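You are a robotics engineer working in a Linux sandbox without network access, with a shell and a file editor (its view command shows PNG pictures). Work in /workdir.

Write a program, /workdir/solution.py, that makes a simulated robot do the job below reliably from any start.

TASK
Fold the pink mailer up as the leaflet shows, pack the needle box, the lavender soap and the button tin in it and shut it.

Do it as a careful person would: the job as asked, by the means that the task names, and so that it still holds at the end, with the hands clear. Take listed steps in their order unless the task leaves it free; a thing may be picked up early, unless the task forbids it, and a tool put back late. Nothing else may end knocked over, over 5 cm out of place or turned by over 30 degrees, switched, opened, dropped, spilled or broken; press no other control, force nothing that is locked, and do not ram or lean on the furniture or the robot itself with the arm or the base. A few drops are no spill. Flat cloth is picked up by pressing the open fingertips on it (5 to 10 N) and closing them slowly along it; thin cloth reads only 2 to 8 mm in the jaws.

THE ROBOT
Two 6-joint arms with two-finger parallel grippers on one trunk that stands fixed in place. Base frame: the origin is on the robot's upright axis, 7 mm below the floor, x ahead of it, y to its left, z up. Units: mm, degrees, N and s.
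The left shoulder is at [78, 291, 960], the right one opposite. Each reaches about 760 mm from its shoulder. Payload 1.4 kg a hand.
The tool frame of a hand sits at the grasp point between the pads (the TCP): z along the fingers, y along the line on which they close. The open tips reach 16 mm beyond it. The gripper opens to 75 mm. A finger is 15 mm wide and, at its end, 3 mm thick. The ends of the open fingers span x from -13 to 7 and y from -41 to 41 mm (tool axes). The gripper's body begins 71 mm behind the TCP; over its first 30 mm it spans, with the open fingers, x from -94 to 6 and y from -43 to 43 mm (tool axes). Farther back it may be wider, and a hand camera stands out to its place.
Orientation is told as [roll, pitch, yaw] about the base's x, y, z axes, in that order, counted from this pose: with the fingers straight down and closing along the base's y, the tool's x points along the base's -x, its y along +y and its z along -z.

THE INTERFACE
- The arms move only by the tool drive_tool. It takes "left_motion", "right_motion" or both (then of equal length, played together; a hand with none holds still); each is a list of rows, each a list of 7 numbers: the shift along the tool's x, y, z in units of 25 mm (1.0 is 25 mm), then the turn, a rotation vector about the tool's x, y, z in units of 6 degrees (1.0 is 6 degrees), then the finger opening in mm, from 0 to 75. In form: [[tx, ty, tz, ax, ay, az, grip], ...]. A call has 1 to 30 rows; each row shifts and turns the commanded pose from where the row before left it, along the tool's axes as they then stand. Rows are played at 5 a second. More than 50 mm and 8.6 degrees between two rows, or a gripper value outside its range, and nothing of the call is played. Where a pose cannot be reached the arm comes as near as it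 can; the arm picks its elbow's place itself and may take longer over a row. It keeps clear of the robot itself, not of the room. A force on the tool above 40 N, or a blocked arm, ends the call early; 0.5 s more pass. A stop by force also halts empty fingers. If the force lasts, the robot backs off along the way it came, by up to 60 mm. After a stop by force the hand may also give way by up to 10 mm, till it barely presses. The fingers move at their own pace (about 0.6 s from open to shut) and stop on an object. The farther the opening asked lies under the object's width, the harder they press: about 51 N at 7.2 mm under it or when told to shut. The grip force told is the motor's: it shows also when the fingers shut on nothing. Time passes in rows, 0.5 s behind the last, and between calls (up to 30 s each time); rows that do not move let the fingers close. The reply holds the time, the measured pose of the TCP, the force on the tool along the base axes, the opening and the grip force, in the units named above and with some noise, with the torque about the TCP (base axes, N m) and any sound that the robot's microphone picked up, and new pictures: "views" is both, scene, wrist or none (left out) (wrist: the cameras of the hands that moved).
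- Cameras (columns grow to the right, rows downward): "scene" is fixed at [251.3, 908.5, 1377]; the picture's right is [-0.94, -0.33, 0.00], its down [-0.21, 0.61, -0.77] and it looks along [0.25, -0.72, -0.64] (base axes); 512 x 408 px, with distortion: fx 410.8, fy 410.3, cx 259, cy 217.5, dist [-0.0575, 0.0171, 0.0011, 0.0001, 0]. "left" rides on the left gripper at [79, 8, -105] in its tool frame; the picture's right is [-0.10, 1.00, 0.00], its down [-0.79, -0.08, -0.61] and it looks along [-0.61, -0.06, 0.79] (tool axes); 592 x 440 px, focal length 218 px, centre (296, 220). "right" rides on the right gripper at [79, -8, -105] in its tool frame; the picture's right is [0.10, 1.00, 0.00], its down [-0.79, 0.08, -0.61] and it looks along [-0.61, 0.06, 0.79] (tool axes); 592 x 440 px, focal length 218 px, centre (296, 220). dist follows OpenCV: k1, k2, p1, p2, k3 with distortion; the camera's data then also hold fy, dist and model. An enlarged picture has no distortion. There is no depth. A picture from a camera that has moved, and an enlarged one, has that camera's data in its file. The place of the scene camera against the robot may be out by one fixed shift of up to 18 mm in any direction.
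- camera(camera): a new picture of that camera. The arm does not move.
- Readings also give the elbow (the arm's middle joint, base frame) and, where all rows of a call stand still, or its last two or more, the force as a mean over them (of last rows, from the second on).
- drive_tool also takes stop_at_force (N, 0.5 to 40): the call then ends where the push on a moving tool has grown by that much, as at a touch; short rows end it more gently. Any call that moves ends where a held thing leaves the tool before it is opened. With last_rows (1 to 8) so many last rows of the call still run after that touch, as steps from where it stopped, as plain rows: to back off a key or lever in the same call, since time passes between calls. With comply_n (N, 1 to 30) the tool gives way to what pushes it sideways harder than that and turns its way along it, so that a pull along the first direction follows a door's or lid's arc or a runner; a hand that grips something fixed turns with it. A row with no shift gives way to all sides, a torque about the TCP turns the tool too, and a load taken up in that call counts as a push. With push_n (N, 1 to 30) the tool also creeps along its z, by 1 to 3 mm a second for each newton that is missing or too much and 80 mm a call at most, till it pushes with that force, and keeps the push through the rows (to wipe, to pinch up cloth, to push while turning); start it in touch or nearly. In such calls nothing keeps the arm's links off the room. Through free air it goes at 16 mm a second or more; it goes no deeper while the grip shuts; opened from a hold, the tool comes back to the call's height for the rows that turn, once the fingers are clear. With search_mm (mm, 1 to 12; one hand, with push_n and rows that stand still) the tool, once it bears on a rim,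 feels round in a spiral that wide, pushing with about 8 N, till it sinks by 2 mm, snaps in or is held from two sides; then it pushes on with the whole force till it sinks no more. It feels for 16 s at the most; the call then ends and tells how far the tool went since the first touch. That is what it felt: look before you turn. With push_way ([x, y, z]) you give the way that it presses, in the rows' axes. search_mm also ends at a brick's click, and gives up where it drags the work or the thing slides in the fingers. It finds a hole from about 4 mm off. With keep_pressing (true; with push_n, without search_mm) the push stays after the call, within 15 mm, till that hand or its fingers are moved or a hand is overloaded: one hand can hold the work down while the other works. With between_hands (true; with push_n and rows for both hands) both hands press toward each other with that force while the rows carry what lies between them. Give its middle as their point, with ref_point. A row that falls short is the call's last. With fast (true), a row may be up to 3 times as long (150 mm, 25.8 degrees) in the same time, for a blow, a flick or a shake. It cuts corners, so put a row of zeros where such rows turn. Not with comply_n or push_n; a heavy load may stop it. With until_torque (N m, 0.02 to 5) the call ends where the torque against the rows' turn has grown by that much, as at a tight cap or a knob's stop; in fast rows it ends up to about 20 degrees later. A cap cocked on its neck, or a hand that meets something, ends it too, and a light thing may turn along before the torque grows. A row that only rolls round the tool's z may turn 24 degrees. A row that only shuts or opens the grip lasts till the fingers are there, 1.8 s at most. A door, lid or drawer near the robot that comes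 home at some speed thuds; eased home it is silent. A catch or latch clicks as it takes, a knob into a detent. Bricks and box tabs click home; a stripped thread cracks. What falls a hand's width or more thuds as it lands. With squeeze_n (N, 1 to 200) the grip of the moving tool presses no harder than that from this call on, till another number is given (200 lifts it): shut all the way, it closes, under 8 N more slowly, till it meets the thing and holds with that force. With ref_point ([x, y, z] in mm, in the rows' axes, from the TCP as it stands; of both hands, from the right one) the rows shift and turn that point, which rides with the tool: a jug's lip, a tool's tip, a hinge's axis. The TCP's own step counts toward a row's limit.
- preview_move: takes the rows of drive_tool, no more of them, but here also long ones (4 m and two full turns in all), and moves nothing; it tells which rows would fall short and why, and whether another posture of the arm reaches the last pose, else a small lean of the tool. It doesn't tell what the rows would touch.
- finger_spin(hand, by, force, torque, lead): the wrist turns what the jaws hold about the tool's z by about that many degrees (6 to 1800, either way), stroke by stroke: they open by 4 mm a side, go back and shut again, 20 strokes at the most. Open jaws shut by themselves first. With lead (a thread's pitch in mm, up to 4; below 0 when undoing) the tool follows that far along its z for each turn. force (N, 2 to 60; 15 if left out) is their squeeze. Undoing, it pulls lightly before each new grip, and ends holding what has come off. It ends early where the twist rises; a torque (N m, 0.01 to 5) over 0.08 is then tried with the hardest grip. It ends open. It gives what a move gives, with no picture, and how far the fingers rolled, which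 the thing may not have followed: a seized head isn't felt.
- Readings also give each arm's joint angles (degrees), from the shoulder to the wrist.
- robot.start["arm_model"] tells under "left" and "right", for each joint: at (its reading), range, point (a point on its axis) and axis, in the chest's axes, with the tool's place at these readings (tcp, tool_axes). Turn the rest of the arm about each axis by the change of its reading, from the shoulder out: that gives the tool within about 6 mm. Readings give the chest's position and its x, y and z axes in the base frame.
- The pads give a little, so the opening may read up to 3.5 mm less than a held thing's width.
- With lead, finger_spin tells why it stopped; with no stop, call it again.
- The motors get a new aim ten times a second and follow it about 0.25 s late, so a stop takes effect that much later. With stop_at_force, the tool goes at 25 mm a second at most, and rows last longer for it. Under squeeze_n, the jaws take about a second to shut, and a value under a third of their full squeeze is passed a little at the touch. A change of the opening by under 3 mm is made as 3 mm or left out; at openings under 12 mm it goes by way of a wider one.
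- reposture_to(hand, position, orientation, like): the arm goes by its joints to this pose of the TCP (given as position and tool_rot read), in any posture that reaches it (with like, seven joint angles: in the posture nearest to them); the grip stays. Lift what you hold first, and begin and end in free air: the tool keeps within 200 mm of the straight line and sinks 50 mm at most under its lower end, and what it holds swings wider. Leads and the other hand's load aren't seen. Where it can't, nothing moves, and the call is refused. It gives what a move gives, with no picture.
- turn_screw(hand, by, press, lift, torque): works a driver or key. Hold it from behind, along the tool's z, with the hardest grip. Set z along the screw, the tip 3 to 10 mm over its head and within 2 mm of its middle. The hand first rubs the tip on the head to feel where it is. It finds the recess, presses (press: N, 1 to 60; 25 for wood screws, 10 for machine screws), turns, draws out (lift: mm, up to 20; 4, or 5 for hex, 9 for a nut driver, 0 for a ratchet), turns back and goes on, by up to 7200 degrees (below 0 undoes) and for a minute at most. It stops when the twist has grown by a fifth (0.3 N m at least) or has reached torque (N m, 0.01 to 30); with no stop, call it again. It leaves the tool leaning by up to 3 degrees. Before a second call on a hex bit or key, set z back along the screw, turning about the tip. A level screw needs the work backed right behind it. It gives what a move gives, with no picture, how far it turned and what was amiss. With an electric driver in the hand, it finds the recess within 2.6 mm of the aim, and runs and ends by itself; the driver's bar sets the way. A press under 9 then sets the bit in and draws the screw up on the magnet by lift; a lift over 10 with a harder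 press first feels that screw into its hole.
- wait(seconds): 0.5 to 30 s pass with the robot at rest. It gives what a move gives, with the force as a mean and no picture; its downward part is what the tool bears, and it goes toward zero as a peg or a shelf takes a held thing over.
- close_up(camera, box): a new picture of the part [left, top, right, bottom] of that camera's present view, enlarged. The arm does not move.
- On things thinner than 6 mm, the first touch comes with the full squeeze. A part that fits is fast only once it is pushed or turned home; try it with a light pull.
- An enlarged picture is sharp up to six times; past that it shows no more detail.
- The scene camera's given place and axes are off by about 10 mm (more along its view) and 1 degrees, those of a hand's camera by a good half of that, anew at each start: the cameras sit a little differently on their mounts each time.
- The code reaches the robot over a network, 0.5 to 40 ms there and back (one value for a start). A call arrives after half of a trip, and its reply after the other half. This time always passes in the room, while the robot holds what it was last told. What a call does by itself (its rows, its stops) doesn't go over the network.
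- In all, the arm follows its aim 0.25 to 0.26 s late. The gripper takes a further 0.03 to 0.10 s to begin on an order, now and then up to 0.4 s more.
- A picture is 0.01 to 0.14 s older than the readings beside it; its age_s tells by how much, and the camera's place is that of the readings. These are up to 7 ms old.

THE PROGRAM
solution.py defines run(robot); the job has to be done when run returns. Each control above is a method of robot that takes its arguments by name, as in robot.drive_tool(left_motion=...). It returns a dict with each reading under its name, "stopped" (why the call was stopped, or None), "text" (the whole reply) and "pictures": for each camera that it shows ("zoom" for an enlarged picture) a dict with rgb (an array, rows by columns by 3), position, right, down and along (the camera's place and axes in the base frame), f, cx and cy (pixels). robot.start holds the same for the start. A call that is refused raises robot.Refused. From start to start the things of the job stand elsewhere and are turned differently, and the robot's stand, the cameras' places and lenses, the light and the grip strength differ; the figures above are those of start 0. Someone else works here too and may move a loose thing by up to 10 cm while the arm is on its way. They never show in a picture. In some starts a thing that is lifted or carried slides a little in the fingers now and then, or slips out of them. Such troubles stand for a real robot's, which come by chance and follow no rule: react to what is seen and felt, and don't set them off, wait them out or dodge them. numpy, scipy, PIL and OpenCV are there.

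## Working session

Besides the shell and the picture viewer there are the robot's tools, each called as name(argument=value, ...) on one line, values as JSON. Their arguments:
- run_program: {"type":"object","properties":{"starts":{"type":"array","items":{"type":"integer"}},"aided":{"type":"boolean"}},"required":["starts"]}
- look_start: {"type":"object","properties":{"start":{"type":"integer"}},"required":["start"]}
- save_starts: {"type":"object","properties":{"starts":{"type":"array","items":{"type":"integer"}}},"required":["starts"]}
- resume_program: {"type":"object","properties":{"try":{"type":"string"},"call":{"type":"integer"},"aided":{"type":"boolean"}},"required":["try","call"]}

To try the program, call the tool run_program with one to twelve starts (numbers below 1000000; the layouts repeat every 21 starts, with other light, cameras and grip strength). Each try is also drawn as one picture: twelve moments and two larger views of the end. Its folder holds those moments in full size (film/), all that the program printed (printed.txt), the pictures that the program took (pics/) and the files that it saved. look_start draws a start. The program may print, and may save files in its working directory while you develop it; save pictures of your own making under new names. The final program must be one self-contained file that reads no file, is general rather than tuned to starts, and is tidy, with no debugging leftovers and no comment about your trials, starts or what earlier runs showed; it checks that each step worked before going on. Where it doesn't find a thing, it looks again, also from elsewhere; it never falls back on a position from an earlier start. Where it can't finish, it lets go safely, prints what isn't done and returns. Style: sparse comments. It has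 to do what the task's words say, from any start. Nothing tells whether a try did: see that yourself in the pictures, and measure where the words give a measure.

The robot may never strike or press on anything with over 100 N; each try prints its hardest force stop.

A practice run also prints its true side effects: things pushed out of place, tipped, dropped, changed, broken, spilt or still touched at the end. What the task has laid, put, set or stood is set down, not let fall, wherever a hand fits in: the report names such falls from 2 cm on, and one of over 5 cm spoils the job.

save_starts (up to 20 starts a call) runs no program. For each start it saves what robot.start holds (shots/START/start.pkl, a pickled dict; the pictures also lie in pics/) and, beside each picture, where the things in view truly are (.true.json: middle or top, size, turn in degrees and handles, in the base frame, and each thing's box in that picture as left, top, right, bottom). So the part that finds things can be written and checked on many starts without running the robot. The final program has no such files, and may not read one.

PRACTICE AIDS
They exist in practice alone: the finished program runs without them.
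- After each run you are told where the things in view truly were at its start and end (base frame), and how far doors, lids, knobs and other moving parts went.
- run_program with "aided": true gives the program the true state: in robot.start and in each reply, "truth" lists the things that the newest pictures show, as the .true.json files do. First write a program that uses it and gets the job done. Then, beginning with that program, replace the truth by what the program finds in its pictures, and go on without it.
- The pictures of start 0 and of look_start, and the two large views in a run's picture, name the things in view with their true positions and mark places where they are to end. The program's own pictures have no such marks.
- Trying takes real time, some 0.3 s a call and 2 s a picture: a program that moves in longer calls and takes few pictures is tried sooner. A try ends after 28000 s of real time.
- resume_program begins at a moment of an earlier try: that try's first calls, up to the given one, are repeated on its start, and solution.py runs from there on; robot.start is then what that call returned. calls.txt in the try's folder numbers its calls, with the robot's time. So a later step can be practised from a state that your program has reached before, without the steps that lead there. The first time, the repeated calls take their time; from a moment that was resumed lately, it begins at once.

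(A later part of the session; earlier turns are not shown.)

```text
truly, at the start (base frame, mm): pink mailer middle [424.0, 273.0, 748.0], turned -23.0 degrees; needle box middle [448.0, -164.0, 763.0], turned -107.0 degrees; pink mailer inside top [425.0, 276.0, 750.0], turned -23.0 degrees; lavender soap middle [536.0, -198.0, 763.0], turned -116.0 degrees; button tin middle [359.0, -130.0, 763.0], turned -111.0 degrees; pink mailer left front ear middle [278.0, 235.0, 748.0], turned to -0.0 degrees (shut 90.0, open 0.0); pink mailer front wall middle [388.0, 187.0, 748.0], turned to 0.0 degrees (shut 90.0, open 0.0); pink mailer left outer wall middle [299.0, 325.0, 748.0], turned to -0.0 degrees (shut 90.0, open 0.0); pink mailer left wall top middle [263.0, 341.0, 748.0], turned to 0.0 degrees (shut 90.0, open 0.0); pink mailer right front ear middle [499.0, 142.0, 748.0], turned to -0.0 degrees (shut 90.0, open 0.0); pink mailer left inner wall middle [227.0, 356.0, 748.0], turned to 0.0 degrees (shut 90.0, open 0.0); pink mailer left back ear middle [349.0, 404.0, 748.0], turned to 0.0 degrees (shut 90.0, open 0.0); pink mailer back wall middle [460.0, 359.0, 748.0], turned to -0.0 degrees (shut 90.0, open 0.0); pink mailer right outer wall middle [548.0, 220.0, 748.0], turned to -0.0 degrees (shut 90.0, open 0.0); narrow cream board middle [448.0, -164.0, 751.0], turned -111.0 degrees; pink mailer right wall top middle [585.0, 205.0, 748.0], turned to 0.0 degrees (shut 90.0, open 0.0)
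truly, at the end (base frame, mm): pink mailer middle [450.0, 41.0, 748.0], turned -65.0 degrees; pink mailer left wall top middle [410.0, 127.0, 821.0], turned to 90.7 degrees (shut 90.0, open 0.0); pink mailer left outer wall middle [409.0, 130.0, 785.0], turned to 89.6 degrees (shut 90.0, open 0.0); pink mailer left lid wing middle [416.0, 120.0, 792.0], turned to 91.7 degrees (shut 90.0, open 0.0); narrow cream board middle [448.0, -164.0, 751.0], turned -111.0 degrees; pink mailer lid middle [450.0, 41.0, 819.0], turned to 91.5 degrees (shut 90.0, open 0.0); pink mailer back wall middle [501.0, 64.0, 785.0], turned to 90.9 degrees (shut 90.0, open 0.0)
truly, parts that move: pink mailer left front ear turns from 90 (shut) to 0 (open) degrees: -0 at the start, -36 to 144.1 on the way, 89.5 at the end; pink mailer front wall turns from 90 (shut) to 0 (open) degrees: 0 at the start, 0 to 149.5 on the way, 89.3 at the end; pink mailer left outer wall turns from 90 (shut) to 0 (open) degrees: -0 at the start, -0 to 90.3 on the way, 89.6 at the end; pink mailer left wall top turns from 90 (shut) to 0 (open) degrees: 0 at the start, -1.9 to 94.2 on the way, 90.7 at the end; pink mailer right front ear turns from 90 (shut) to 0 (open) degrees: -0 at the start, -36 to 144.5 on the way, 89.5 at the end; pink mailer left inner wall turns from 90 (shut) to 0 (open) degrees: 0 at the start, -0.1 to 131.5 on the way, 88.7 at the end; pink mailer left back ear turns from 90 (shut) to 0 (open) degrees: 0 at the start, -16.8 to 145.9 on the way, 89.5 at the end; pink mailer back wall turns from 90 (shut) to 0 (open) degrees: -0 at the start, -0.4 to 142.8 on the way, 90.9 at the end
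The mailer is folded, packed and shut.
DONE

start 58: the program ran to its end; ended at 1929 s after 853 calls; force stops 1, the hardest at 62 N; side effects: none; picture: runs/123_start58/film.png
truly, at the start (base frame, mm): pink mailer middle [457.0, 249.0, 743.0], turned 156.0 degrees; needle box middle [520.0, -233.0, 758.0], turned 21.0 degrees; pink mailer inside top [455.0, 245.0, 745.0], turned 156.0 degrees; lavender soap middle [492.0, -142.0, 758.0], turned 12.0 degrees; button tin middle [547.0, -324.0, 758.0], turned 17.0 degrees; pink mailer right lid wing middle [277.0, 128.0, 743.0], turned to 0.0 degrees (shut 90.0, open 0.0); pink mailer right back ear middle [310.0, 215.0, 743.0], turned to 0.0 degrees (shut 90.0, open 0.0); pink mailer lid middle [381.0, 81.0, 743.0], turned to -0.0 degrees (shut 90.0, open 0.0); pink mailer back wall middle [419.0, 164.0, 743.0], turned to -0.0 degrees (shut 90.0, open 0.0); pink mailer tuck flap middle [346.0, 1.0, 743.0], turned to -0.0 degrees (shut 90.0, open 0.0); pink mailer right outer wall middle [334.0, 304.0, 743.0], turned to -0.0 degrees (shut 90.0, open 0.0); pink mailer right wall top middle [297.0, 321.0, 743.0], turned to 0.0 degrees (shut 90.0, open 0.0); pink mailer right inner wall middle [261.0, 337.0, 743.0], turned to 0.0 degrees (shut 90.0, open 0.0); pink mailer left lid wing middle [486.0, 35.0, 743.0], turned to 0.0 degrees (shut 90.0, open 0.0); pink mailer left back ear middle [529.0, 116.0, 743.0], turned to 0.0 degrees (shut 90.0, open 0.0); pink mailer right front ear middle [385.0, 382.0, 743.0], turned to -0.0 degrees (shut 90.0, open 0.0)
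truly, at the end (base frame, mm): pink mailer middle [405.0, 102.0, 743.0], turned -69.0 degrees; pink mailer left wall top middle [370.0, 191.0, 816.0], turned to 91.5 degrees (shut 90.0, open 0.0); pink mailer left outer wall middle [369.0, 194.0, 780.0], turned to 89.6 degrees (shut 90.0, open 0.0); pink mailer left lid wing middle [376.0, 183.0, 787.0], turned to 92.5 degrees (shut 90.0, open 0.0); pink mailer left inner wall middle [372.0, 187.0, 780.0], turned to 87.9 degrees (shut 90.0, open 0.0); narrow cream board middle [520.0, -233.0, 746.0], turned 17.0 degrees; pink mailer lid middle [406.0, 102.0, 814.0], turned to 91.4 degrees (shut 90.0, open 0.0); pink mailer back wall middle [457.0, 123.0, 780.0], turned to 91.0 degrees (shut 90.0, open 0.0); pink mailer tuck flap middle [355.0, 82.0, 779.0], turned to 88.2 degrees (shut 90.0, open 0.0); pink mailer front wall middle [352.0, 81.0, 780.0], turned to 89.4 degrees (shut 90.0, open 0.0)
truly, parts that move: pink mailer right lid wing turns from 90 (shut) to 0 (open) degrees: 0 at the start, -4 to 169.3 on the way, 90.8 at the end; pink mailer right back ear turns from 90 (shut) to 0 (open) degrees: 0 at the start, -23.7 to 145.1 on the way, 89.5 at the end; pink mailer lid turns from 90 (shut) to 0 (open) degrees: -0 at the start, -82.1 to 102.6 on the way, 91.4 at the end; pink mailer back wall turns from 90 (shut) to 0 (open) degrees: -0 at the start, -0.6 to 145.4 on the way, 91 at the end; pink mailer tuck flap turns from 90 (shut) to 0 (open) degrees: -0 at the start, -0 to 125.7 on the way, 88.2 at the end; pink mailer right outer wall turns from 90 (shut) to 0 (open) degrees: -0 at the start, -3.8 to 92 on the way, 89.6 at the end; pink mailer right wall top turns from 90 (shut) to 0 (open) degrees: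 0 at the start, -7.8 to 94.9 on the way, 93.4 at the end; pink mailer right inner wall turns from 90 (shut) to 0 (open) degrees: 0 at the start, 0 to 130.4 on the way, 86.1 at the end
The mailer is folded, packed and shut.
DONE

start 62: the program ran to its end; ended at 1809 s after 786 calls; force stops 0; side effects: none; picture: runs/123_start62/film.png
truly, at the start (base frame, mm): pink mailer middle [463.0, 57.0, 747.0], turned -96.0 degrees; needle box middle [541.0, -369.0, 762.0], turned 62.0 degrees; pink mailer inside top [467.0, 57.0, 749.0], turned -96.0 degrees; lavender soap middle [461.0, -319.0, 762.0], turned 53.0 degrees; button tin middle [622.0, -420.0, 762.0], turned 58.0 degrees; pink mailer front wall middle [371.0, 67.0, 747.0], turned to 0.0 degrees (shut 90.0, open 0.0); pink mailer right front ear middle [359.0, -52.0, 747.0], turned to -0.0 degrees (shut 90.0, open 0.0); pink mailer left front ear middle [386.0, 187.0, 747.0], turned to -0.0 degrees (shut 90.0, open 0.0); pink mailer right outer wall middle [448.0, -77.0, 747.0], turned to -0.0 degrees (shut 90.0, open 0.0); pink mailer right wall top middle [444.0, -117.0, 747.0], turned to 0.0 degrees (shut 90.0, open 0.0); pink mailer left outer wall middle [478.0, 191.0, 747.0], turned to -0.0 degrees (shut 90.0, open 0.0); pink mailer right inner wall middle [439.0, -156.0, 747.0], turned to 0.0 degrees (shut 90.0, open 0.0); pink mailer back wall middle [556.0, 47.0, 747.0], turned to -0.0 degrees (shut 90.0, open 0.0); pink mailer left wall top middle [483.0, 231.0, 747.0], turned to 0.0 degrees (shut 90.0, open 0.0); pink mailer right back ear middle [541.0, -73.0, 747.0], turned to 0.0 degrees (shut 90.0, open 0.0); pink mailer left inner wall middle [487.0, 270.0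, 747.0], turned to 0.0 degrees (shut 90.0, open 0.0)
truly, at the end (base frame, mm): narrow cream board middle [541.0, -369.0, 750.0], turned 58.0 degrees; pink mailer right wall top middle [460.0, -114.0, 820.0], turned to 93.1 degrees (shut 90.0, open 0.0); pink mailer right front ear middle [431.0, -125.0, 783.0], turned to 89.5 degrees (shut 90.0, open 0.0); pink mailer right outer wall middle [462.0, -118.0, 784.0], turned to 89.6 degrees (shut 90.0, open 0.0); pink mailer right inner wall middle [459.0, -111.0, 784.0], turned to 86.3 degrees (shut 90.0, open 0.0); pink mailer right lid wing middle [459.0, -106.0, 791.0], turned to 90.8 degrees (shut 90.0, open 0.0); pink mailer left wall top middle [394.0, 64.0, 820.0], turned to 90.9 degrees (shut 90.0, open 0.0); pink mailer left outer wall middle [393.0, 67.0, 784.0], turned to 89.6 degrees (shut 90.0, open 0.0); pink mailer left lid wing middle [399.0, 57.0, 791.0], turned to 89.4 degrees (shut 90.0, open 0.0); pink mailer front wall middle [374.0, -45.0, 783.0], turned to 89.3 degrees (shut 90.0, open 0.0); pink mailer tuck flap middle [377.0, -44.0, 782.0], turned to 88.3 degrees (shut 90.0, open 0.0); pink mailer lid middle [428.0, -25.0, 818.0], turned to 91.4 degrees (shut 90.0, open 0.0)
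truly, parts that move: pink mailer front wall turns from 90 (shut) to 0 (open) degrees: 0 at the start, 0 to 154.3 on the way, 89.3 at the end; pink mailer right front ear turns from 90 (shut) to 0 (open) degrees: -0 at the start, -53.9 to 144.7 on the way, 89.5 at the end; pink mailer left front ear turns from 90 (shut) to 0 (open) degrees: -0 at the start, -54.8 to 145.2 on the way, 89.5 at the end; pink mailer right outer wall turns from 90 (shut) to 0 (open) degrees: -0 at the start, -0 to 91.8 on the way, 89.6 at the end; pink mailer right wall top turns from 90 (shut) to 0 (open) degrees: 0 at the start, -0.7 to 94.9 on the way, 93.1 at the end; pink mailer left outer wall turns from 90 (shut) to 0 (open) degrees: -0 at the start, -0.1 to 90.3 on the way, 89.6 at the end; pink mailer right inner wall turns from 90 (shut) to 0 (open) degrees: 0 at the start, 0 to 129 on the way, 86.3 at the end; pink mailer back wall turns from 90 (shut) to 0 (open) degrees: -0 at the start, -0.4 to 142 on the way, 91 at the end
The mailer is folded, packed and shut.
DONE
```

```bash
cd /workdir
./lg.sh 123 45 | cut -c1-1500; ./lg.sh 123 77 fold_back | cut -c1-900
```

```text
--- runs/123_start45
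 calibrate 0.70 0.84|bias [-9.8 -2.6 0.5] -0.1 [428.2 216.4 749.5] y-35.1 things [-1.7 -3.3 0.6] -0 [-0.2 -2.4 0.3] 1 [-0.2 -3.2 1.9] -3|B [395 110 -30] 12 1|S [396 110 -35] 2 l|== 43 [421, 150] y-32 |plan 18 l calibrate 0.66 0.84|bias [-9.7 -1.8 -1.2] -0.7 [411.3 148.2 747.8] y-32.7 things [2.3 -2.6 -0.4] 0 [3.2 -2.3 0.3] 2 [2.8 -3.7 1.6] 58
>> start_lid plan 16 l == 108 lid=13
>> start_front plan 2 l == 127 [422, 149] y-33 front=18 lid=15
>> fold_front plan 6 r == 149 [429, 153] y-31 front=86 fe-=-24 fe+=-24 ~ xy[5 -2]
>> stand_lid plan 17 l == 171 lid=50 tuck=6 ~ xy[5 -2]
>> fold_back B [425 110 -120] 18 2|S [425 200 -100] 1 l|== 181 [433, 205] y-99 front=84 ~ tuck=16(6)|S [425 110 -120] 1 l|== 191 [433, 115] y-119 |plan 14 r == 210 [432, 116] y-118 front=74 back=72 lid=-28 fe-=-20 be-=-3 be+=-3
>> fold_ear front 1 plan 19 r == 229 [431, 116] y-118 front=86 fe-=-18 fe+=54
>> fold_ear front 1 plan 14 r == 249 fe+=81
>> fold_ear back 1 plan 30 r == 270 be+=54
>> fold_ear back 1 B None 20 29|plan 26 l == 291 [476, 32, 871] y-119 t32 back=68 be+=81 o+=-15 q0.06 ~ xy[-12 -80] yaw-11.7 front=69(85) back=85(68) lid=-21(-28) fe-=16(-18) be+=-12(81) w+=12(1) o+=0(-15) i+=135(1)|WRONG|== 296 [474, 73, 863] y-128 t39 o-=9 w+=2 q0.15 ~ xy[21 -98] yaw19.1 front=66(85) back=81(68) lid=-22(-28) fe-=1(-18) fe+=-4(81) be+=36(81) o+=35(-14)|WRONG|== 301 [456, 65, 875] y-108 t42 back=66 be+=84 q0.09 ~ xy[115 -133] yaw-130.8 front=46(85) be-=17(-4) w-=70(1) fe+=-13(81) be+=-47(84) w+=-8(2) o+=1(-13)|WRONG|TROUBLE the mailer is not to be seen|== 310 [474, 58, 872] y-114 t29 o-=1 q0.12 ~ xy[79 -49] yaw19.3 front=56(85) back=79(66) lid=-21(-28) fe-=4(-18) fe+=-3(81) be+=24(84) o+=11(-13)|WRONG|== 315 [478, 97, 863] y-124 t37 o-=9 o+=-13 q0.04 ~ xy[-74 -332] yaw72.6 front=66(85) back=78(66)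 lid=-22(-28) o-=15(9) be+=130(85) w+=22(2) o+=1(-13)|WRONG|== 320 [461, 88, 873] y-105 t41 be+=86 q0.08 ~ xy[98 -94] yaw-155.7 front=49(85) back=73(65) fe+=-9(81) be+=-36(86) w+=-19(2) o+=0(-12)|WRONG|TROUBLE the mailer is not to be seen|== 328 [468, 62, 875] y-112 t28 o-=1 q0.12 ~ xy[78 -56] yaw17.8 front=59(85) back=78(65) fe-=0(-18) fe+=-4(81) be+=24(86) o+=15(-12)|WRONG|== 333 [475, 102, 865] y-121 t35 o-=7 o+=-11 q0.05 ~ xy[-73 -333] yaw77.1 back=74(65) lid=-21(-28) o-=50(7) be+=105(87) w+=57(2) o+=0(-11) i+=-5(1)|WRONG|== 338 [454, 92, 875] y-102 t39 q0.16 ~ xy[22 -34] yaw5.9 front=59(85) back=113(66) be-=-13(-3) w-=-5(1) be+=-21(87) w+=17(1) o+=25(-10) i+=10(
--- runs/123_start77
>> fold_back B [395 260 -120] 16 1|S [365 350 -70] 1 l|== 231 [387, 346] y-71 front=78 fe+=-32|S [365 335 -100] 1 l|== 241 [386, 330] y-101 t1 front=76 lid=43|S [395 275 -120] 1 l|== 251 [415, 273] y-120 t2 ~ back=2(8)|plan 13 r == 272 [415, 272] y-121 front=80 back=72 lid=-34 fe-=-33 be-=-6 be+=-6
>> fold_ear front 1 B None 31 29|plan 37 l == 295 [432, 231] y-125 front=89 back=66 fe+=82
>> fold_ear back 1 B None 54 29|plan 60 None TROUBLE the hands do not reach|== 304 
>> fold_ear back 1 B None 54 29|plan 60 None TROUBLE the hands do not reach|== 313 
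>> fold_ear back 1 B None 54 29|plan 60 None TROUBLE the hands do not reach|== 322 
>> fold_ear back 1 B None 54 29|plan 60 None TROUBLE the hands do not reach|== 331 
>> fold_ear back 1 B None 54 29|plan 60 None TROUBLE the hands do not reach|== 340 
>> fold_ear back 1 B None 54 29|plan 60 None TROUBLE the hands do not reach|== 349 ~ tuck=6(1)|Stopped: fold_ear keeps failing Not done: folding the mailer up, packing the needle box, packing the lavender soap, packing the button tin, shutting the mailer|DONE|
```

```bash
cd /workdir && for s in 44 47 69 70 52 78 81 63 58 62; do echo "-- $s"; ./lg.sh 123 $s | grep -E 'TROUBLE|WRONG|BOX\[|SOAP\[|TIN\[|BOARD' | python3 -c "
import sys,re
for l in sys.stdin:
    x=re.findall(r'TROUBLE[^|]{0,70}|WRONG|(?:BOX|SOAP|TIN|BOARD)!?\[[^]]*\]',l)
    if not(l.startswith('>> pack') and len(x)==1): print('  ',l[3:18],*x)
"; done
```

```text
-- 44
   fold_front B [3 TROUBLE stopped in row 5 (left hand): the force on the tool passed its limit 
-- 47
-- 69
   roll_side 1 B [ TROUBLE an inner wall does not go down
   start_wing 1 B  TIN[4 7 27]
-- 70
   fold_tuck B [45 SOAP[35 7 10]
-- 52
-- 78
-- 81
-- 63
   roll_side 1 pla TROUBLE row 2 (row 2: the arm would meet the robot's body; short by 13.0 mm a
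-- 58
   start_front B [ TROUBLE stopped in row 2 (right hand): the force on the tool passed its limit
   stand_lid plan  TROUBLE row 4 (row 4: the arm would meet the other arm; short by 11.0 mm and 
   fold_tuck B [44 TIN[4 11 27]
-- 62
```

```bash
cd /workdir; sed -n '/def start_front/,/def start_side/p' src/70_job.py; grep -h -E '^>> fold_ear' -A3 runs/1{18,20,23}_start*/log.txt | grep -o -E '(fe|be)[-+]=[0-9]+' | sed 's/.*=//' | sort -n | uniq -c | tr '\n' ' ' | tr -s ' '; python3 exp/sv3.py 123_start45/249 123_start45/270 123_start45/291 123_start45/296
```

```text
    def start_front(self):
        def recipe(mailer):
            shapes = [mailer] + [mailer.tipped(angle).folded({'front': angle, 'back': 8}) for angle in angles(0, 55)]
            return ([shoving(shapes, edge, 1, step=20, reach=34) for edge in lid_edges()],
                    pins(mailer, [(u, -108) for u in (30, -30, 70, -70)]))

        self.shove(*self.prepare(recipe, crosswise(self.mailer), 16), 9)
        self.look({'front': 18})

    def fold_front(self):
        def recipe(mailer):
            shapes = [mailer.folded({'front': angle}) for angle in angles(mailer['front'], 161)]
            return ([shoving(shapes[:-3], ('front', (u, -129.3), (0, -1)), 4) + poking(shapes[-4:], 'front', (u, -114), 4)[2:]
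                     for u in (-28, 28)], pins(mailer, [(u, 26) for u in (0, 30, -30)], 27))

        self.shove(*self.prepare(recipe, crosswise(self.mailer), 24), 4)
        self.look({'front': 84})

    def stand_lid(self):
        """Take the lid by its tuck flap and bend it up, so that it stays high enough to be taken by a wing."""
        def recipe(mailer):
            back, lid = mailer['back'], mailer['lid']
            folds = [*np.linspace((lid, max(48 - back - lid, 0)), (117 - back, -15), 6), (117 - back, -15), (64 - back, 0)]
            shapes = [mailer.folded({'lid': lid, 'tuck': tuck}) for lid, tuck in folds]
            return ([leading(shapes, ('tuck', (s * 55, 284), (s * 0.3, 1)), steady=100, ease=45, first=mailer) for s in (-1, 1)],
                    pins(mailer, FLOOR_SPOTS, 24))

        arm, path = self.prepare(recipe, crosswise(self.mailer), 20)
        self.guide(arm, path[1:], squeeze_n=30)
        self.look({'lid': 50 - self.mailer['back'] / 2, 'tuck': 0})

    def fold_back(self):
        """Take the lid by a wing and press the back wall right down with it, which also bends the lid aside."""
        def recipe(mailer):
            backs = [*np.linspace(mailer['back'], 151, 7), 151, 125, 95]
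            slants = np.interp(range(10), [0, 1, 6, 9], [mailer['back'] + mailer['lid'], 76, 66, 58])
            shapes = [mailer.folded(dict(back=back, lid=slant - back, front=62)) for back, slant in zip(backs, slants)]
            strokes = [leading(shapes, (('wing', s), (s * 108, 203), (s * 0.6, 0.8))) for s in (-1, 1)]
            for points in strokes:
                for point, shape, force in zip(points[2:], shapes, (0, 3, 4, 5, 6, 7, 8, 8, 0, 0)):
                    point['push'] = force * shape.on('back', 0, 0)[1][:, 2]
                points[9]['rows'] = 14
            return strokes, pins(shapes[0], [(u, -28) for u in (0, 45, -45)], 27)

        arm, path = self.prepare(recipe, vec(400, 60, -112))
        self.guide(arm, path[1:10], squeeze_n=40)
        self.rig.move(arm, *path[10:])
        self.look({'back': 72, 'lid': -35})

    def fold_ear(self, wall, side):
        """Fold an ear in, or half of the way where one hand does not reach all of it."""
        def stroke(mailer, end, toll):
            first, *onward = angles(max(mailer[ear] + 5, 26), end, 25)
            folds = [(first, mailer[wall]), *[(angle, 86) for angle in (*onward, end)], (0.82 * end, 88), (0.63 * end, 93)]
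            shapes = [mailer.folded(dict(zip((ear, wall), fold))) for fold in folds]
            points = leading(shapes, (ear, (side * 130, v * 100), (side * 0.6, v)), 32, 36, steady=6, ease=50, first=mailer)
            points[-5].update(rows=12, toll=toll)
            return points

        def recipe(mailer):
            spots = [(-side * u, w) for u, w in ((40, 0), (65, 0), (15, 0), (70, 30), (70, -30), (130, 0), (-150, 0))]
            return [stroke(mailer, 146, 0), stroke(mailer, 98, 14)][:1 + (mailer[ear] < 25)], pins(mailer, spots, 20)

        ear, v = (wall + ' ear', side), 1 if wall == 'back' else -1
        arm, path = self.prepare(recipe, SQUARE, 30)
        self.guide(arm, path[1:], squeeze_n=8)
        self.look({ear: 0.86 * path[-1]['shape'][ear], wall: 79 - 5 * v})

    def start_side(self, side):
 1 1 3 9 1 13 1 14 2 16 1 21 1 36 14 53 9 54 1 57 1 65 1 70 1 71 1 72 1 73 1 74 1 76 3 77 4 78 5 79 21 80 51 81 50 82 1 83 1 88 1 89 27 90 5 91 1 92 
```

View /workdir/v/a.png

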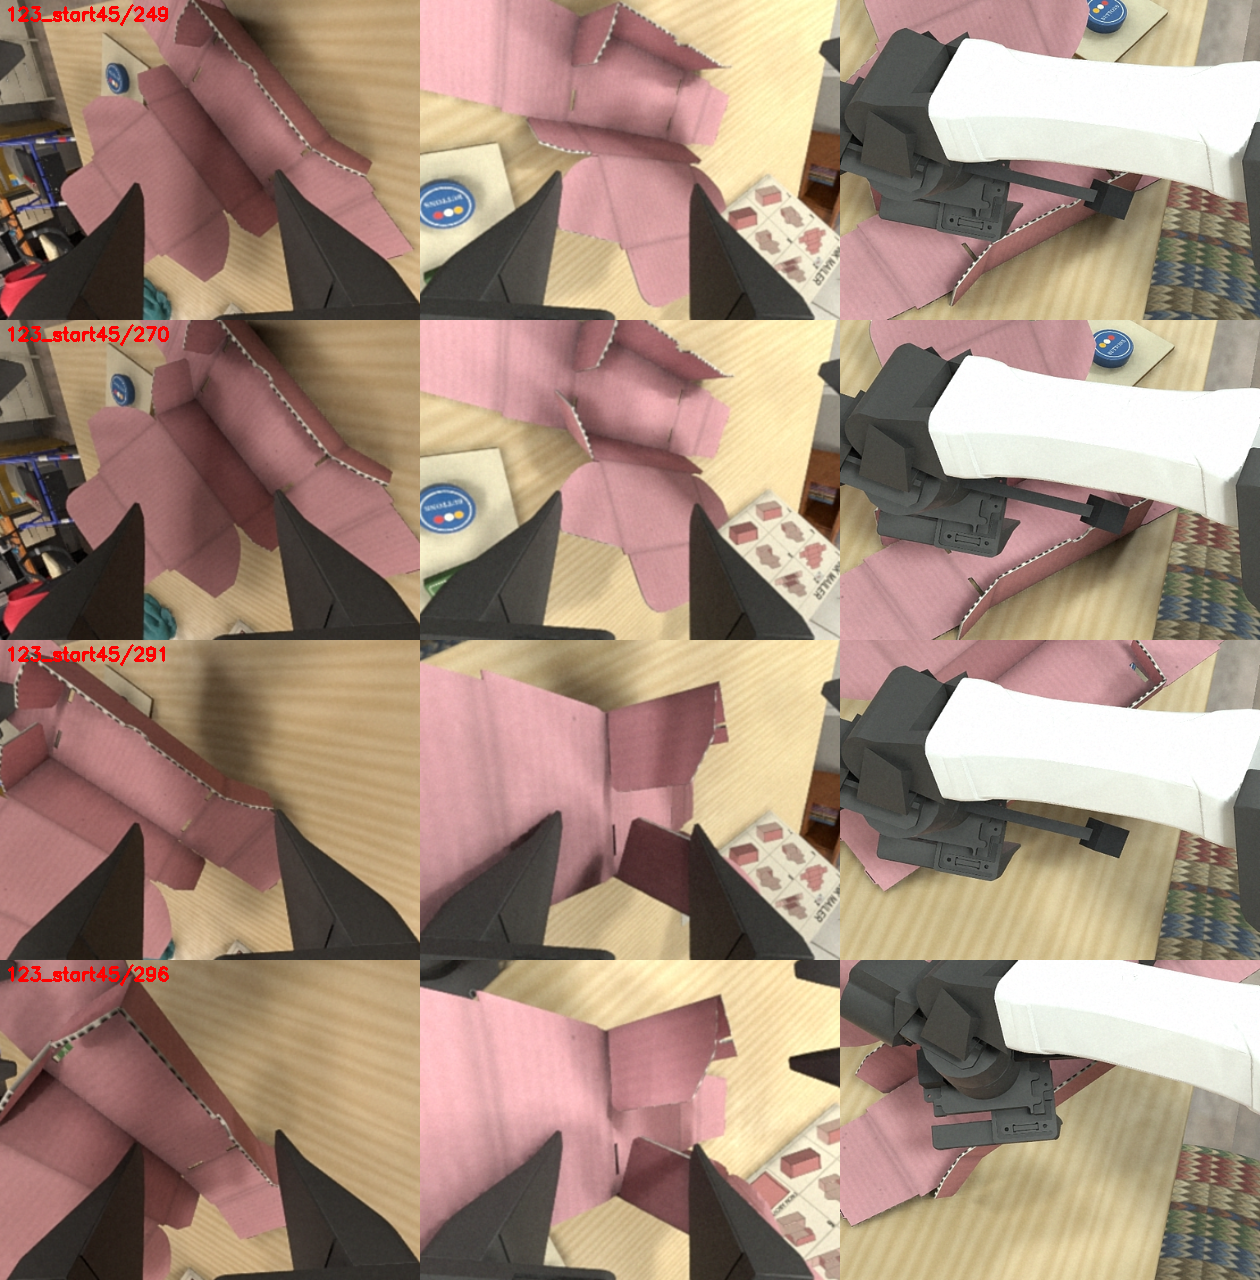

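```bash
cd /workdir; grep -A4 'fold_ear back 1' runs/123_start45/log.txt | tail -5 | cut -c1-300; OMP_NUM_THREADS=1 python3 exp/replay.py 123_start45/270; sed -n 271,292p runs/123_start45/calls.txt | tr '\n' ';'; python3 - <<'E'
import pickle,cv2,numpy as np
a=pickle.load(open('/workdir/runs/123_start45/look0291.views','rb'))[1]['rgb'][...,::-1]
import glob
f=sorted(glob.glob('/workdir/runs/123_start45/film/*.png'))[-1]
b=cv2.imread(f);print(b.shape)
a=cv2.resize(a,(800,594));b=cv2.resize(b,(745,594))
cv2.imwrite('/workdir/v/a.png',np.hstack([a,b]))
E
```

```text
>> fold_ear back 1    best pose None 20 29
plan 26 left == 291 [476, 32, 871] y-119 t32 back=68 be+=81 o+=-15 q0.06 ~ xy[-12. -80.] yaw-11.7 front=69(85) back=85(68) lid=-21(-28) fe-=16(-18) be+=-12(81) w+=12(1) o+=0(-15) i+=135(1)
WRONG
== 296 [474, 73, 863] y-128 t39 o-=9 w+=2 q0.15 ~ xy[ 21. -98.] yaw19.1 front=66(85) back=81(68) lid=-22(-28) fe-=1(-18) fe+=-4(81) be+=36(81) o+=35(-14)
WRONG
plan 26 left r [150.  -0.   1.] z [-0.7 -0.2 -0.6] x [ 0.3 -1.   0. ] [ 24.  42. 129. -24.  39.  49.] o+:1@[ 0.  -1.5 -3. ]
l [129.  39.  83.] z [-0.3  0.2 -0.9] x [ 0.4 -0.8 -0.3] [-48.  49.  64.  61.  22. -47.]
l [116.  46.  51.] z [-0.3  0.2 -0.9] x [ 0.4 -0.8 -0.3] [-47.  52.  68.  55.  22. -46.]
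l [114.  44.  51.] z [-0.3  0.2 -0.9] x [ 0.4 -0.8 -0.3] [-46.  51.  69.  54.  22. -45.]
l [101.  25.  46.] z [-0.1  0.5 -0.9] x [ 0.1 -0.9 -0.5] [-44.  31. 108.  13.  13. -22.]
l [88. 25. 46.] z [ 0.1  0.5 -0.9] x [-0.2 -0.8 -0.5] [-38.  30. 112.   9.  -2.   2.]
l [75. 31. 45.] z [ 0.3  0.4 -0.9] x [-0.5 -0.7 -0.5] [-33.  32. 106.  16. -16.  25.]
l [66. 40. 45.] z [ 0.4  0.2 -0.9] x [-0.7 -0.5 -0.5] [-29.  39.  94.  32. -26.  51.]
l [66. 40. 45.] z [ 0.4  0.2 -0.9] x [-0.7 -0.5 -0.5] [-29.  39.  94.  32. -26.  51.]
l [78. 28. 45.] z [ 0.3  0.4 -0.9] x [-0.4 -0.8 -0.5] [-34.  31. 109.  12. -13.  21.]
l [94. 19. 42.] z [ 0.   0.6 -0.8] x [-0.  -0.8 -0.6] [-41.  27. 119.  -1.   6.  -9.]
l [94. 19. 42.] z [ 0.   0.6 -0.8] x [-0.  -0.8 -0.6] [-41.  27. 119.  -1.   6.  -9.]
l [93. -1. 71.] z [ 0.   0.6 -0.8] x [-0.  -0.8 -0.6] [-42.  19. 122.   4.   7. -10.]
271 r 26; 272 r 2; 273 l 21; 274 l 3; 275 l 7; 276 l 4; 277 l 3; 278 l 3; 279 l 3; 280 l 12; 281 l 4; 282 l 4; 283 l 4; 284 l 3; 285 r 7; 286 l 20; 287 r 19; 
271 735.3 s drive_tool;272 736.3 s drive_tool;273 743.6 s drive_tool;274 744.4 s drive_tool;275 745.5 s drive_tool;276 747.5 s drive_tool;277 748.9 s drive_tool;278 750.0 s drive_tool;279 751.1 s drive_tool;280 752.3 s drive_tool;281 755.2 s drive_tool;282 756.5 s drive_tool;283 757.9 s drive_tool;284 759.8 s drive_tool;285 761.0 s drive_tool;286 762.9 s drive_tool;287 767.9 s drive_tool;288 772.7 s drive_tool;289 772.7 s camera;290 772.8 s camera;291 772.8 s close_up;292 783.8 s drive_tool;(400, 640, 3)
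```

View /workdir/v/a.png

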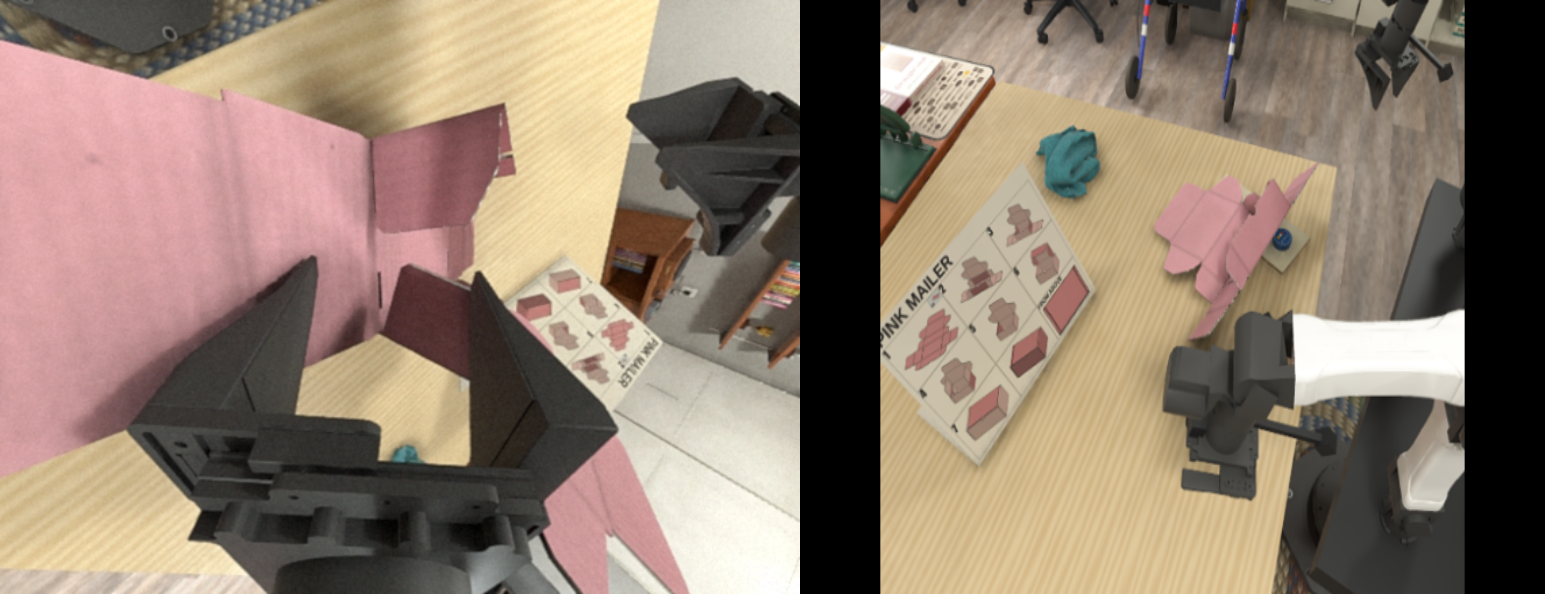

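```bash
cd /workdir && cat exp/laymap.py; cat > /tmp/t77.py <<'E'
exec(open('/workdir/exp/feas.py').read())
H=fake_job('123_start77/304');print(fmt(H.mailer));r=recipe_of(H,'fold_ear','back',1)
def one(p):
    if H.table.lack(H.mailer,np.array([p],float))[0]>0: return ' '
    pl=H.plan(*r(H.mailer.moved(*p)));return '.' if not pl.path else ('0123456789' if pl.arm.side=='left' else 'abcdefghij')[int(pl.cost//10)]
ws=range(15,-196,-15);print(list(ws))
with multiprocessing.get_context('fork').Pool(2) as P:
    for y in (100,160,220,280,340): print(f'{y:4}','|'.join(''.join(P.map(one,[(x,y,w) for w in ws],1)) for x in (335,380,425,470)),flush=True)
why(H,*r(H.mailer))
for a in H.rig.arms: explain(H,r(H.mailer)[0][1],a)
E
OMP_NUM_THREADS=1 python3 /tmp/t77.py; grep -A7 -E 'fold_ear|fold_back' /tmp/walk14.txt | tr '\n' ' ' | cut -c1-1200
```

```text
exec(open('/workdir/exp/lays.py').read())
ims=[]
for n in sys.argv[1:]:
    H=layout(int(n)) if n.isdigit() else fake_job(n);T=H.table;g=table_grid(T.height,4)
    im=np.dstack([np.where(T.low<=0,255,np.where(T.inland(g)>0,70,0))]*3).astype(np.uint8);im[T.tall<=0]=(255,128,0);im[H.mailer.distance(g)<3]=(180,130,255);im[::25,:]//=2;im[:,12::25]//=2;im[:,187]=(0,0,255)
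    for t,c in zip(T.things,((0,160,0),(200,0,160),(255,0,0))): im[t.distance(g+17*Z)<1]=c
    im=im[::-1,::-1][20:230,30:330].copy();cv2.putText(im,n,(5,200),0,.5,(0,255,0),1);ims.append(im)
while len(ims)%5: ims.append(ims[0]*0)
cv2.imwrite('/workdir/v/a.png',np.vstack([np.hstack(ims[i:i+5]) for i in range(0,len(ims),5)]))
[415.6 236.5 743.9] y-124.2 front=89 back=64 lid=-32 tuck=2 fe-=-31 be-=-7 fe+=82 be+=-4 w+=-1
[15, 0, -15, -30, -45, -60, -75, -90, -105, -120, -135, -150, -165, -180, -195]
 100                |               |               |               
 160 5.       ..... |..         ... |               |               
 220 5..      ......|...       .....|   .           |               
 280 ....    .......|. ...    .... .|               |               
 340 ...............|   .........   |               |               
   0 left [0, 0, 1, 3, 4, 5, 5, 7, 7, 7, 7, 8, 8] [0, 0, 0, 0, 0, 0, 0, 0, 0, 0, 0, 0, 0]
   0 right [0, 1, 2, 3, 4, 99, 99, 99, 99, 99, 99, 99, 99] [0, 0, 0, 0, 0, 99, 99, 99, 99, 99, 99, 99, 99]
   1 left [0, 0, 1, 3, 4, 5, 19, 20, 20, 22, 23] [0, 0, 0, 0, 0, 0, 14, 0, 0, 0, 0]
   1 right [0, 1, 2, 3, 4, 99, 99, 99, 99, 99, 99] [0, 0, 0, 0, 0, 99, 99, 99, 0, 0, 0]
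   holds left [1, 1, 1, 2, 1, 2, 1]
   holds right [22, 88, 12, 99, 99, 99, 2]
left 23
   [159.  86.  50.] z [-0.8  0.2 -0.5] x [ 0.4 -0.6 -0.8] [-54.  52.  83.  57.  57. -75.]
   [130.  78.  38.] z [-0.8  0.2 -0.5] x [ 0.4 -0.6 -0.8] [-51.  49.  92.  45.  58. -69.]
   [126.  62.  46.] z [-0.8  0.1 -0.6] x [ 0.4 -0.6 -0.7] [-49.  45.  94.  48.  53. -69.]
   [117.  33.  45.] z [-0.5  0.6 -0.6] x [ 0.3 -0.5 -0.8] [-46.  20. 146. -27.  41. -34.]
   [105.  26.  46.] z [-0.2  0.7 -0.6] x [ 0.2 -0.6 -0.8] [-32.  14. 154. -38.  11.  -8.]
   [90. 25. 46.] z [ 0.1  0.7 -0.7] x [-0.1 -0.7 -0.7] [-18.  14. 148. -24. -17.  17.]
   [90. 25. 46.] z [ 0.1  0.6 -0.8] x [-0.1 -0.8 -0.6] [-20.  14. 143. -14. -15.  17.]
   [101.  24.  45.] z [-0.1  0.6 -0.8] x [ 0.1 -0.8 -0.6] [-27.  14. 140.  -9.   2.  -2.]
   [112.  23.  42.] z [-0.3  0.5 -0.8] x [ 0.4 -0.7 -0.6] [-33.  15. 139.  -6.  14. -23.]
   [112.  23.  42.] z [-0.2  0.4 -0.9] x [ 0.4 -0.8 -0.5] [-32.  16. 134.   2.  11. -23.]
   [118.  10.  74.] z [-0.2  0.4 -0.9] x [ 0.4 -0.8 -0.4] [-31.  11. 129.  17.   9. -24.]
right 999
plan 13 left >> fold_back    best pose [ 395  260 -115] 11 1    shift [395. 335. -65.] 1 left    shift [ 395.  335. -100.] 1 left    shift [ 395.  305. -115.] 1 left plan 13 right >> fold_earf1    best pose [380 320 -70] 33 14    shift [ 380.  335. -100.] 1 left    shift [380. 335. -75.] 1 left plan 34 left >> fold_earb1    best pose [335 320 -65] 30 20    shift [335. 320. -65.] 1 left plan 30 right >> fold_earb1 plan 20 left >> fold_earf- plan 19 left >> fold_earb-    best pose [ 350  200 -110] 20 2    shift [350. 335. -95.] 1 left    shift [ 350.  215. -110.] 1 left plan 21 left >> start_side1    best pose [ 395  260 -115] 20 4    shift [ 395.  260. -115.] 1 left plan 20 right >> raise_side1 
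```

```bash
cd /workdir && python3 - <<'E'
exec(open('exp/ed.py').read())
W='src/60_work.py';J='src/70_job.py';S='src/55_strokes.py';M='src/30_model.py'
sub(J,"(70, -30), (130, 0), (-150, 0))]","(70, -30), (130, 0), (-150, 0), (-215, -10))]")
sub(S,"(angle_to(tools[..., 2], -Z) / 22) ** 2 + (tools[..., 2, 1] / 0.3) ** 2","(angle_to(tools[..., 2], -Z) / 22) ** 2 + (tools[..., 2, 1] / 0.3) ** 2 + beyond(abs(tools[..., 2, 1]), 0.45, 0.03)")
E
./build.sh exp/full.py; sed -i '$d' /tmp/t77.py; OMP_NUM_THREADS=1 python3 /tmp/t77.py
```

```text
[415.6 236.5 743.9] y-124.2 front=89 back=64 lid=-32 tuck=2 fe-=-31 be-=-7 fe+=82 be+=-4 w+=-1
[15, 0, -15, -30, -45, -60, -75, -90, -105, -120, -135, -150, -165, -180, -195]
 100                |               |               |               
 160 5.       ..... |..         ... |               |               
 220 5..      ......|...       .....|   .           |               
 280 ....    .......|. ...    .... .|               |               
 340 ...............|   .........   |               |               
   0 left [0, 0, 1, 3, 4, 5, 5, 7, 7, 7, 7, 8, 8] [0, 0, 0, 0, 0, 0, 0, 0, 0, 0, 0, 0, 0]
   0 right [0, 1, 2, 3, 4, 99, 99, 99, 99, 99, 99, 99, 99] [0, 0, 0, 0, 0, 99, 99, 99, 99, 99, 99, 99, 99]
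   1 left [0, 0, 1, 3, 4, 5, 19, 20, 20, 22, 23] [0, 0, 0, 0, 0, 0, 14, 0, 0, 0, 0]
   1 right [0, 1, 2, 3, 4, 99, 99, 99, 99, 99, 99] [0, 0, 0, 0, 0, 99, 99, 99, 0, 0, 0]
   holds left [1, 1, 1, 2, 1, 2, 1, 1]
   holds right [72, 99, 12, 99, 99, 99, 2, 2]
```

```bash
cd /workdir && cat > /tmp/t77b.py <<'E'
exec(open('/workdir/exp/feas.py').read())
H=fake_job('123_start77/304');r=recipe_of(H,'fold_ear','back',1);m=H.mailer;L,R=H.rig.arms
S,holds=r(m)
def one(spot):
    h=pins(m,[spot],20)[0];h=dict(h,first=h['at']+18*Z);A=m.axes@ATTITUDES;A=A[upright(A)<20];out=[]
    A=A[R.slack(np.tile(h['at'],(len(A),1)),A)>4]
    for a in A[::max(len(A)//25,1)]:
        c,p=H.planner.stroke(R,[dict(h,options=a[None])],limit=30)
        if p: out.append((round(c+min(H.planner.stroke(L,S[0],sweep(R,p),70)[0],99)),round(c),(a[:,2]@m.axes).round(1).tolist(),(a[:,0]@m.axes).round(1).tolist()))
    return spot,len(out),sorted(out)[:2]
with multiprocessing.get_context('fork').Pool(2) as P:
    for o in P.map(one,[(150,0),(215,-10),(235,-35),(-15,0),(20,-20),(-40,-10)],1): print(*o)
E
OMP_NUM_THREADS=1 python3 /tmp/t77b.py;  OMP_NUM_THREADS=1 python3 exp/laymap.py 123_start77/304 123_start45/270 3 6 7 10 14 15 18 0
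```

```text
(150, 0) 8 [(101, 2, [0.0, 0.0, -1.0], [-0.3, 1.0, 0.0]), (102, 3, [-0.3, -0.2, -0.9], [1.0, -0.0, -0.3])]
(215, -10) 8 [(101, 2, [-0.1, -0.1, -1.0], [1.0, 0.2, -0.2]), (102, 3, [-0.3, -0.2, -0.9], [0.7, 0.7, -0.3])]
(235, -35) 2 [(103, 4, [-0.0, -0.3, -0.9], [-0.3, -0.9, 0.3]), (105, 6, [0.2, -0.5, -0.9], [0.3, 0.9, -0.4])]
(-15, 0) 1 [(118, 19, [-0.5, 0.2, -0.9], [-0.3, -1.0, -0.1])]
(20, -20) 2 [(108, 9, [-0.5, -0.0, -0.9], [0.6, -0.7, -0.4]), (113, 14, [-0.6, -0.2, -0.8], [0.7, -0.5, -0.4])]
(-40, -10) 0 []
```

View /workdir/v/a.png

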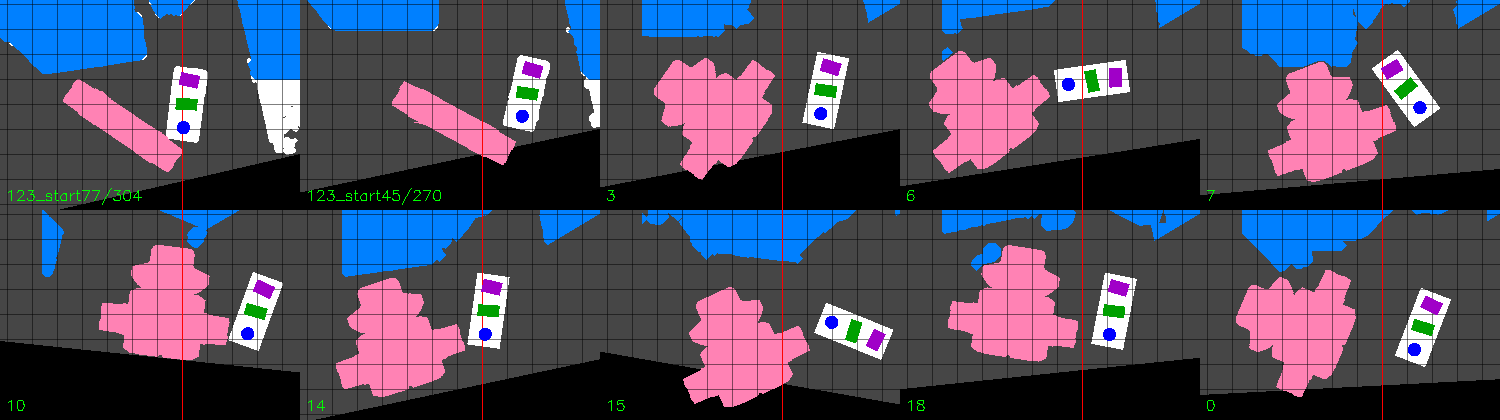

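```bash
cd /workdir && cat > /tmp/t77.py <<'E'
exec(open('/workdir/exp/feas.py').read())
H=fake_job('123_start77/304');r=recipe_of(H,'fold_ear','back',1)
def one(a):
    p,e=a
    if H.table.lack(H.mailer,np.array([p],float))[0]>0: return ' '
    pl=H.plan(*r(H.mailer.moved(*p).folded({('back ear',1):e})));return '.' if not pl.path else ('0123456789' if pl.arm.side=='left' else 'abcdefghij')[int(pl.cost//10)]
ws=range(-30,-166,-15);print(list(ws))
with multiprocessing.get_context('fork').Pool(2) as P:
  for e in 37,54:
    for y in (160,220,280,340): print(e,f'{y:4}','|'.join(''.join(P.map(one,[((x,y,w),e) for w in ws],1)) for x in (335,380,410)),flush=True)
m=H.mailer;S,holds=r(m);options(H,S[0][3:8],H.rig.right)
q,s=H.rig.right.joints_for(S[0][5]['at'](S[0][5]['options']),S[0][5]['options']);w=S[0][5]['wish'](S[0][5]['options'])
for i in range(0,144,2):
    z=S[0][5]['options'][i][:,2]@m.axes
    if z[2]<-.6: print(z,q[i].round(),s[i].round(),*worst(H,H.rig.right,dict(S[0][5],q=q[i])))
E
OMP_NUM_THREADS=1 python3 /tmp/t77.py; grep -n 'JOINT_' src/10_base.py | head -3
```

```text
[-30, -45, -60, -75, -90, -105, -120, -135, -150, -165]
37  160       ....|        ..|          
37  220       ....|       ...|       .  
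37  280 .    .....|..    ....|.     5.  
37  340 ..311.....|...213... |          
54  160       ....|        ..|          
54  220       ....|       ...|       .  
54  280 2    .....|..    1...|.     1.  
54  340 .2111.....|.311111.. |          
xxxxxxxxxxxxxxxxxxx####00000000008#xxxxxxxxxxxxxxxxxxxxxxxxxxxxxxxxxxxxxxxxxxxxxxxxxxxxxxxxxxxxxxxxxxxxxxxxxxxxxxxxxxxxxxxxxxxxxxxxxxxxxxxxxxxxx
xxxxxxxxxxxxxxxxxxxx###7200000000xxxxxxxxxxxxxxxxxxxxxxxxxxxxxxxxxxxxxxxxxxxxxxxxxxxxxxxxxxxxxxxxxxxxxxxxxxx#0004###########xxxxxxxxxxxxxxxxxxxx
xxxxxxxxxxxxxxxxxxxxxxxxxxxxxxxxxxxxxxxxxxxxxxxxxxxxxxxxxxxxxxxxxxxxxxxxxxxxxxxxxxxxxxxxxxxxxxxxxxxxxxxxxxxxxxxxxxxxxxxxxxxxxxxxxxxxxxxxxxxxxxxx
xxxxxxxxxxxxxxxxxxxxxxxxxxxxxxxxxxxxxxxx#########xxxxxxxxxxxxxxxxxxxxxxxxxxxxxxxxxxxxxxxxx############xxxxxxxxxxxxxxxxxxxxxxxxxxxxxxxxxxxxxxxxxx
xxxxxxxxxxxxxxxxxxxxxxxxxxxxxxxxxxxxxxxxxxxxxxxxxxxxxxxxxxxxxxxxxxxxxxxxxxxxxxxxxxxxxxxxxx#############xxxxxxxxxxxxxxxxxxxxxxxxxxxxxxxxxxxxxxxxx
[ 0.1  0.8 -0.6] [ 65.  85.  13.  99. -47. 116.] -67.0
[ 0.1  0.6 -0.8] [ 62.  83.  13.  93. -39. 109.] -55.0
[ 0.1  0.5 -0.9] [ 59.  81.  13.  89. -30. 104.] -45.0
[ 0.1  0.3 -0.9] [ 56.  80.  13.  87. -20.  99.] -37.0
[ 0.   0.2 -1. ] [ 52.  80.  13.  85. -10.  96.] -32.0 lid:8@[-80.  29. -92.] w+:17@[-79.  12. -73.]
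[ 0. -0. -1.] [49. 81. 13. 84. -0. 92.] -29.0 back:2@[-34.   5. -34.] lid:22@[-80.  29. -92.] w+:25@[-80.   0. -92.]
[-0.  -0.2 -1. ] [46. 82. 13. 83. 10. 89.] -28.0 back:3@[-34.   5. -34.] lid:25@[-55.  29. -92.] tuck:9@67 w+:23@[-55.  29. -92.]
[-0.  -0.3 -0.9] [43. 83. 13. 82. 19. 86.] -29.0 back:6@[-22.   7. -45.] lid:19@[-30.  29. -92.] tuck:44@67 w+:38@[ -42.    0. -125.]
[-0.1 -0.5 -0.9] [40. 86. 13. 83. 29. 82.] -32.0 back:3@[-22.   7. -45.] lid:16@[-30.  29. -92.] tuck:33@67 w+:32@[ -42.    0. -125.]
[-0.1 -0.6 -0.8] [38. 88. 13. 84. 39. 78.] -37.0 lid:15@[ -5.  29. -92.] tuck:2@73 w+:23@[ -5.  29. -92.] plate:1
[-0.1 -0.8 -0.6] [36. 91. 13. 86. 48. 74.] -44.0 lid:4@[ -5.  29. -92.] w+:21@[ -5.  12. -73.] plate:8
[-0.1 -0.8 -0.6] [ 42.  84.  13.  86.  49. -98.] -34.0 back:5@[ -1.  -7. -45.] lid:16@[ -5. -29. -92.] tuck:51@67 w+:24@[ -5.  29. -92.]
[-0.1 -0.6 -0.8] [ 45.  82.  13.  84.  39. -93.] -30.0 back:6@[ -1.  -7. -45.] lid:18@[ -5. -29. -92.] tuck:24@67 w+:17@[ -5. -29. -92.]
[-0.1 -0.5 -0.9] [ 48.  81.  13.  83.  30. -89.] -28.0 lid:3@[ -5. -29. -92.] w+:17@[  30.    0. -128.]
[-0.  -0.3 -0.9] [ 51.  80.  13.  82.  20. -86.] -29.0 w+:18@[  50.    0. -128.]
[-0.  -0.2 -1. ] [ 54.  80.  13.  83.  10. -82.] -32.0 w+:11@[  84.    0. -131.]
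[ 0. -0. -1.] [ 58.  81.  13.  83.  -0. -79.] -36.0 w+:5@[  84.    0. -131.]
[ 0.   0.2 -1. ] [ 61.  82.  13.  85. -10. -76.] -43.0
[ 0.1  0.3 -0.9] [ 64.  84.  13.  86. -19. -72.] -51.0 front:7@[-79. -12. -73.] fe+:8@[-58. -10. -58.]
[ 0.1  0.5 -0.9] [ 66.  86.  13.  89. -29. -68.] -61.0 front:6@[-80. -29. -92.] fe+:5@[-79. -12. -73.]
[ 0.1  0.6 -0.8] [ 68.  89.  13.  92. -37. -63.] -73.0 front:7@[-80. -29. -92.] fe+:8@[-80. -29. -92.] plate:5
[ 0.1  0.8 -0.6] [ 70.  91.  13.  97. -45. -57.] -87.0 plate:25
92:JOINT_LOW = vec(-148, -88, 2, -88, -88, -118)
93:JOINT_HIGH = vec(148, 118, 175, 88, 88, 118)
128:    return q, np.minimum(np.minimum(q - JOINT_LOW, JOINT_HIGH - q).min(-1), slack)
```

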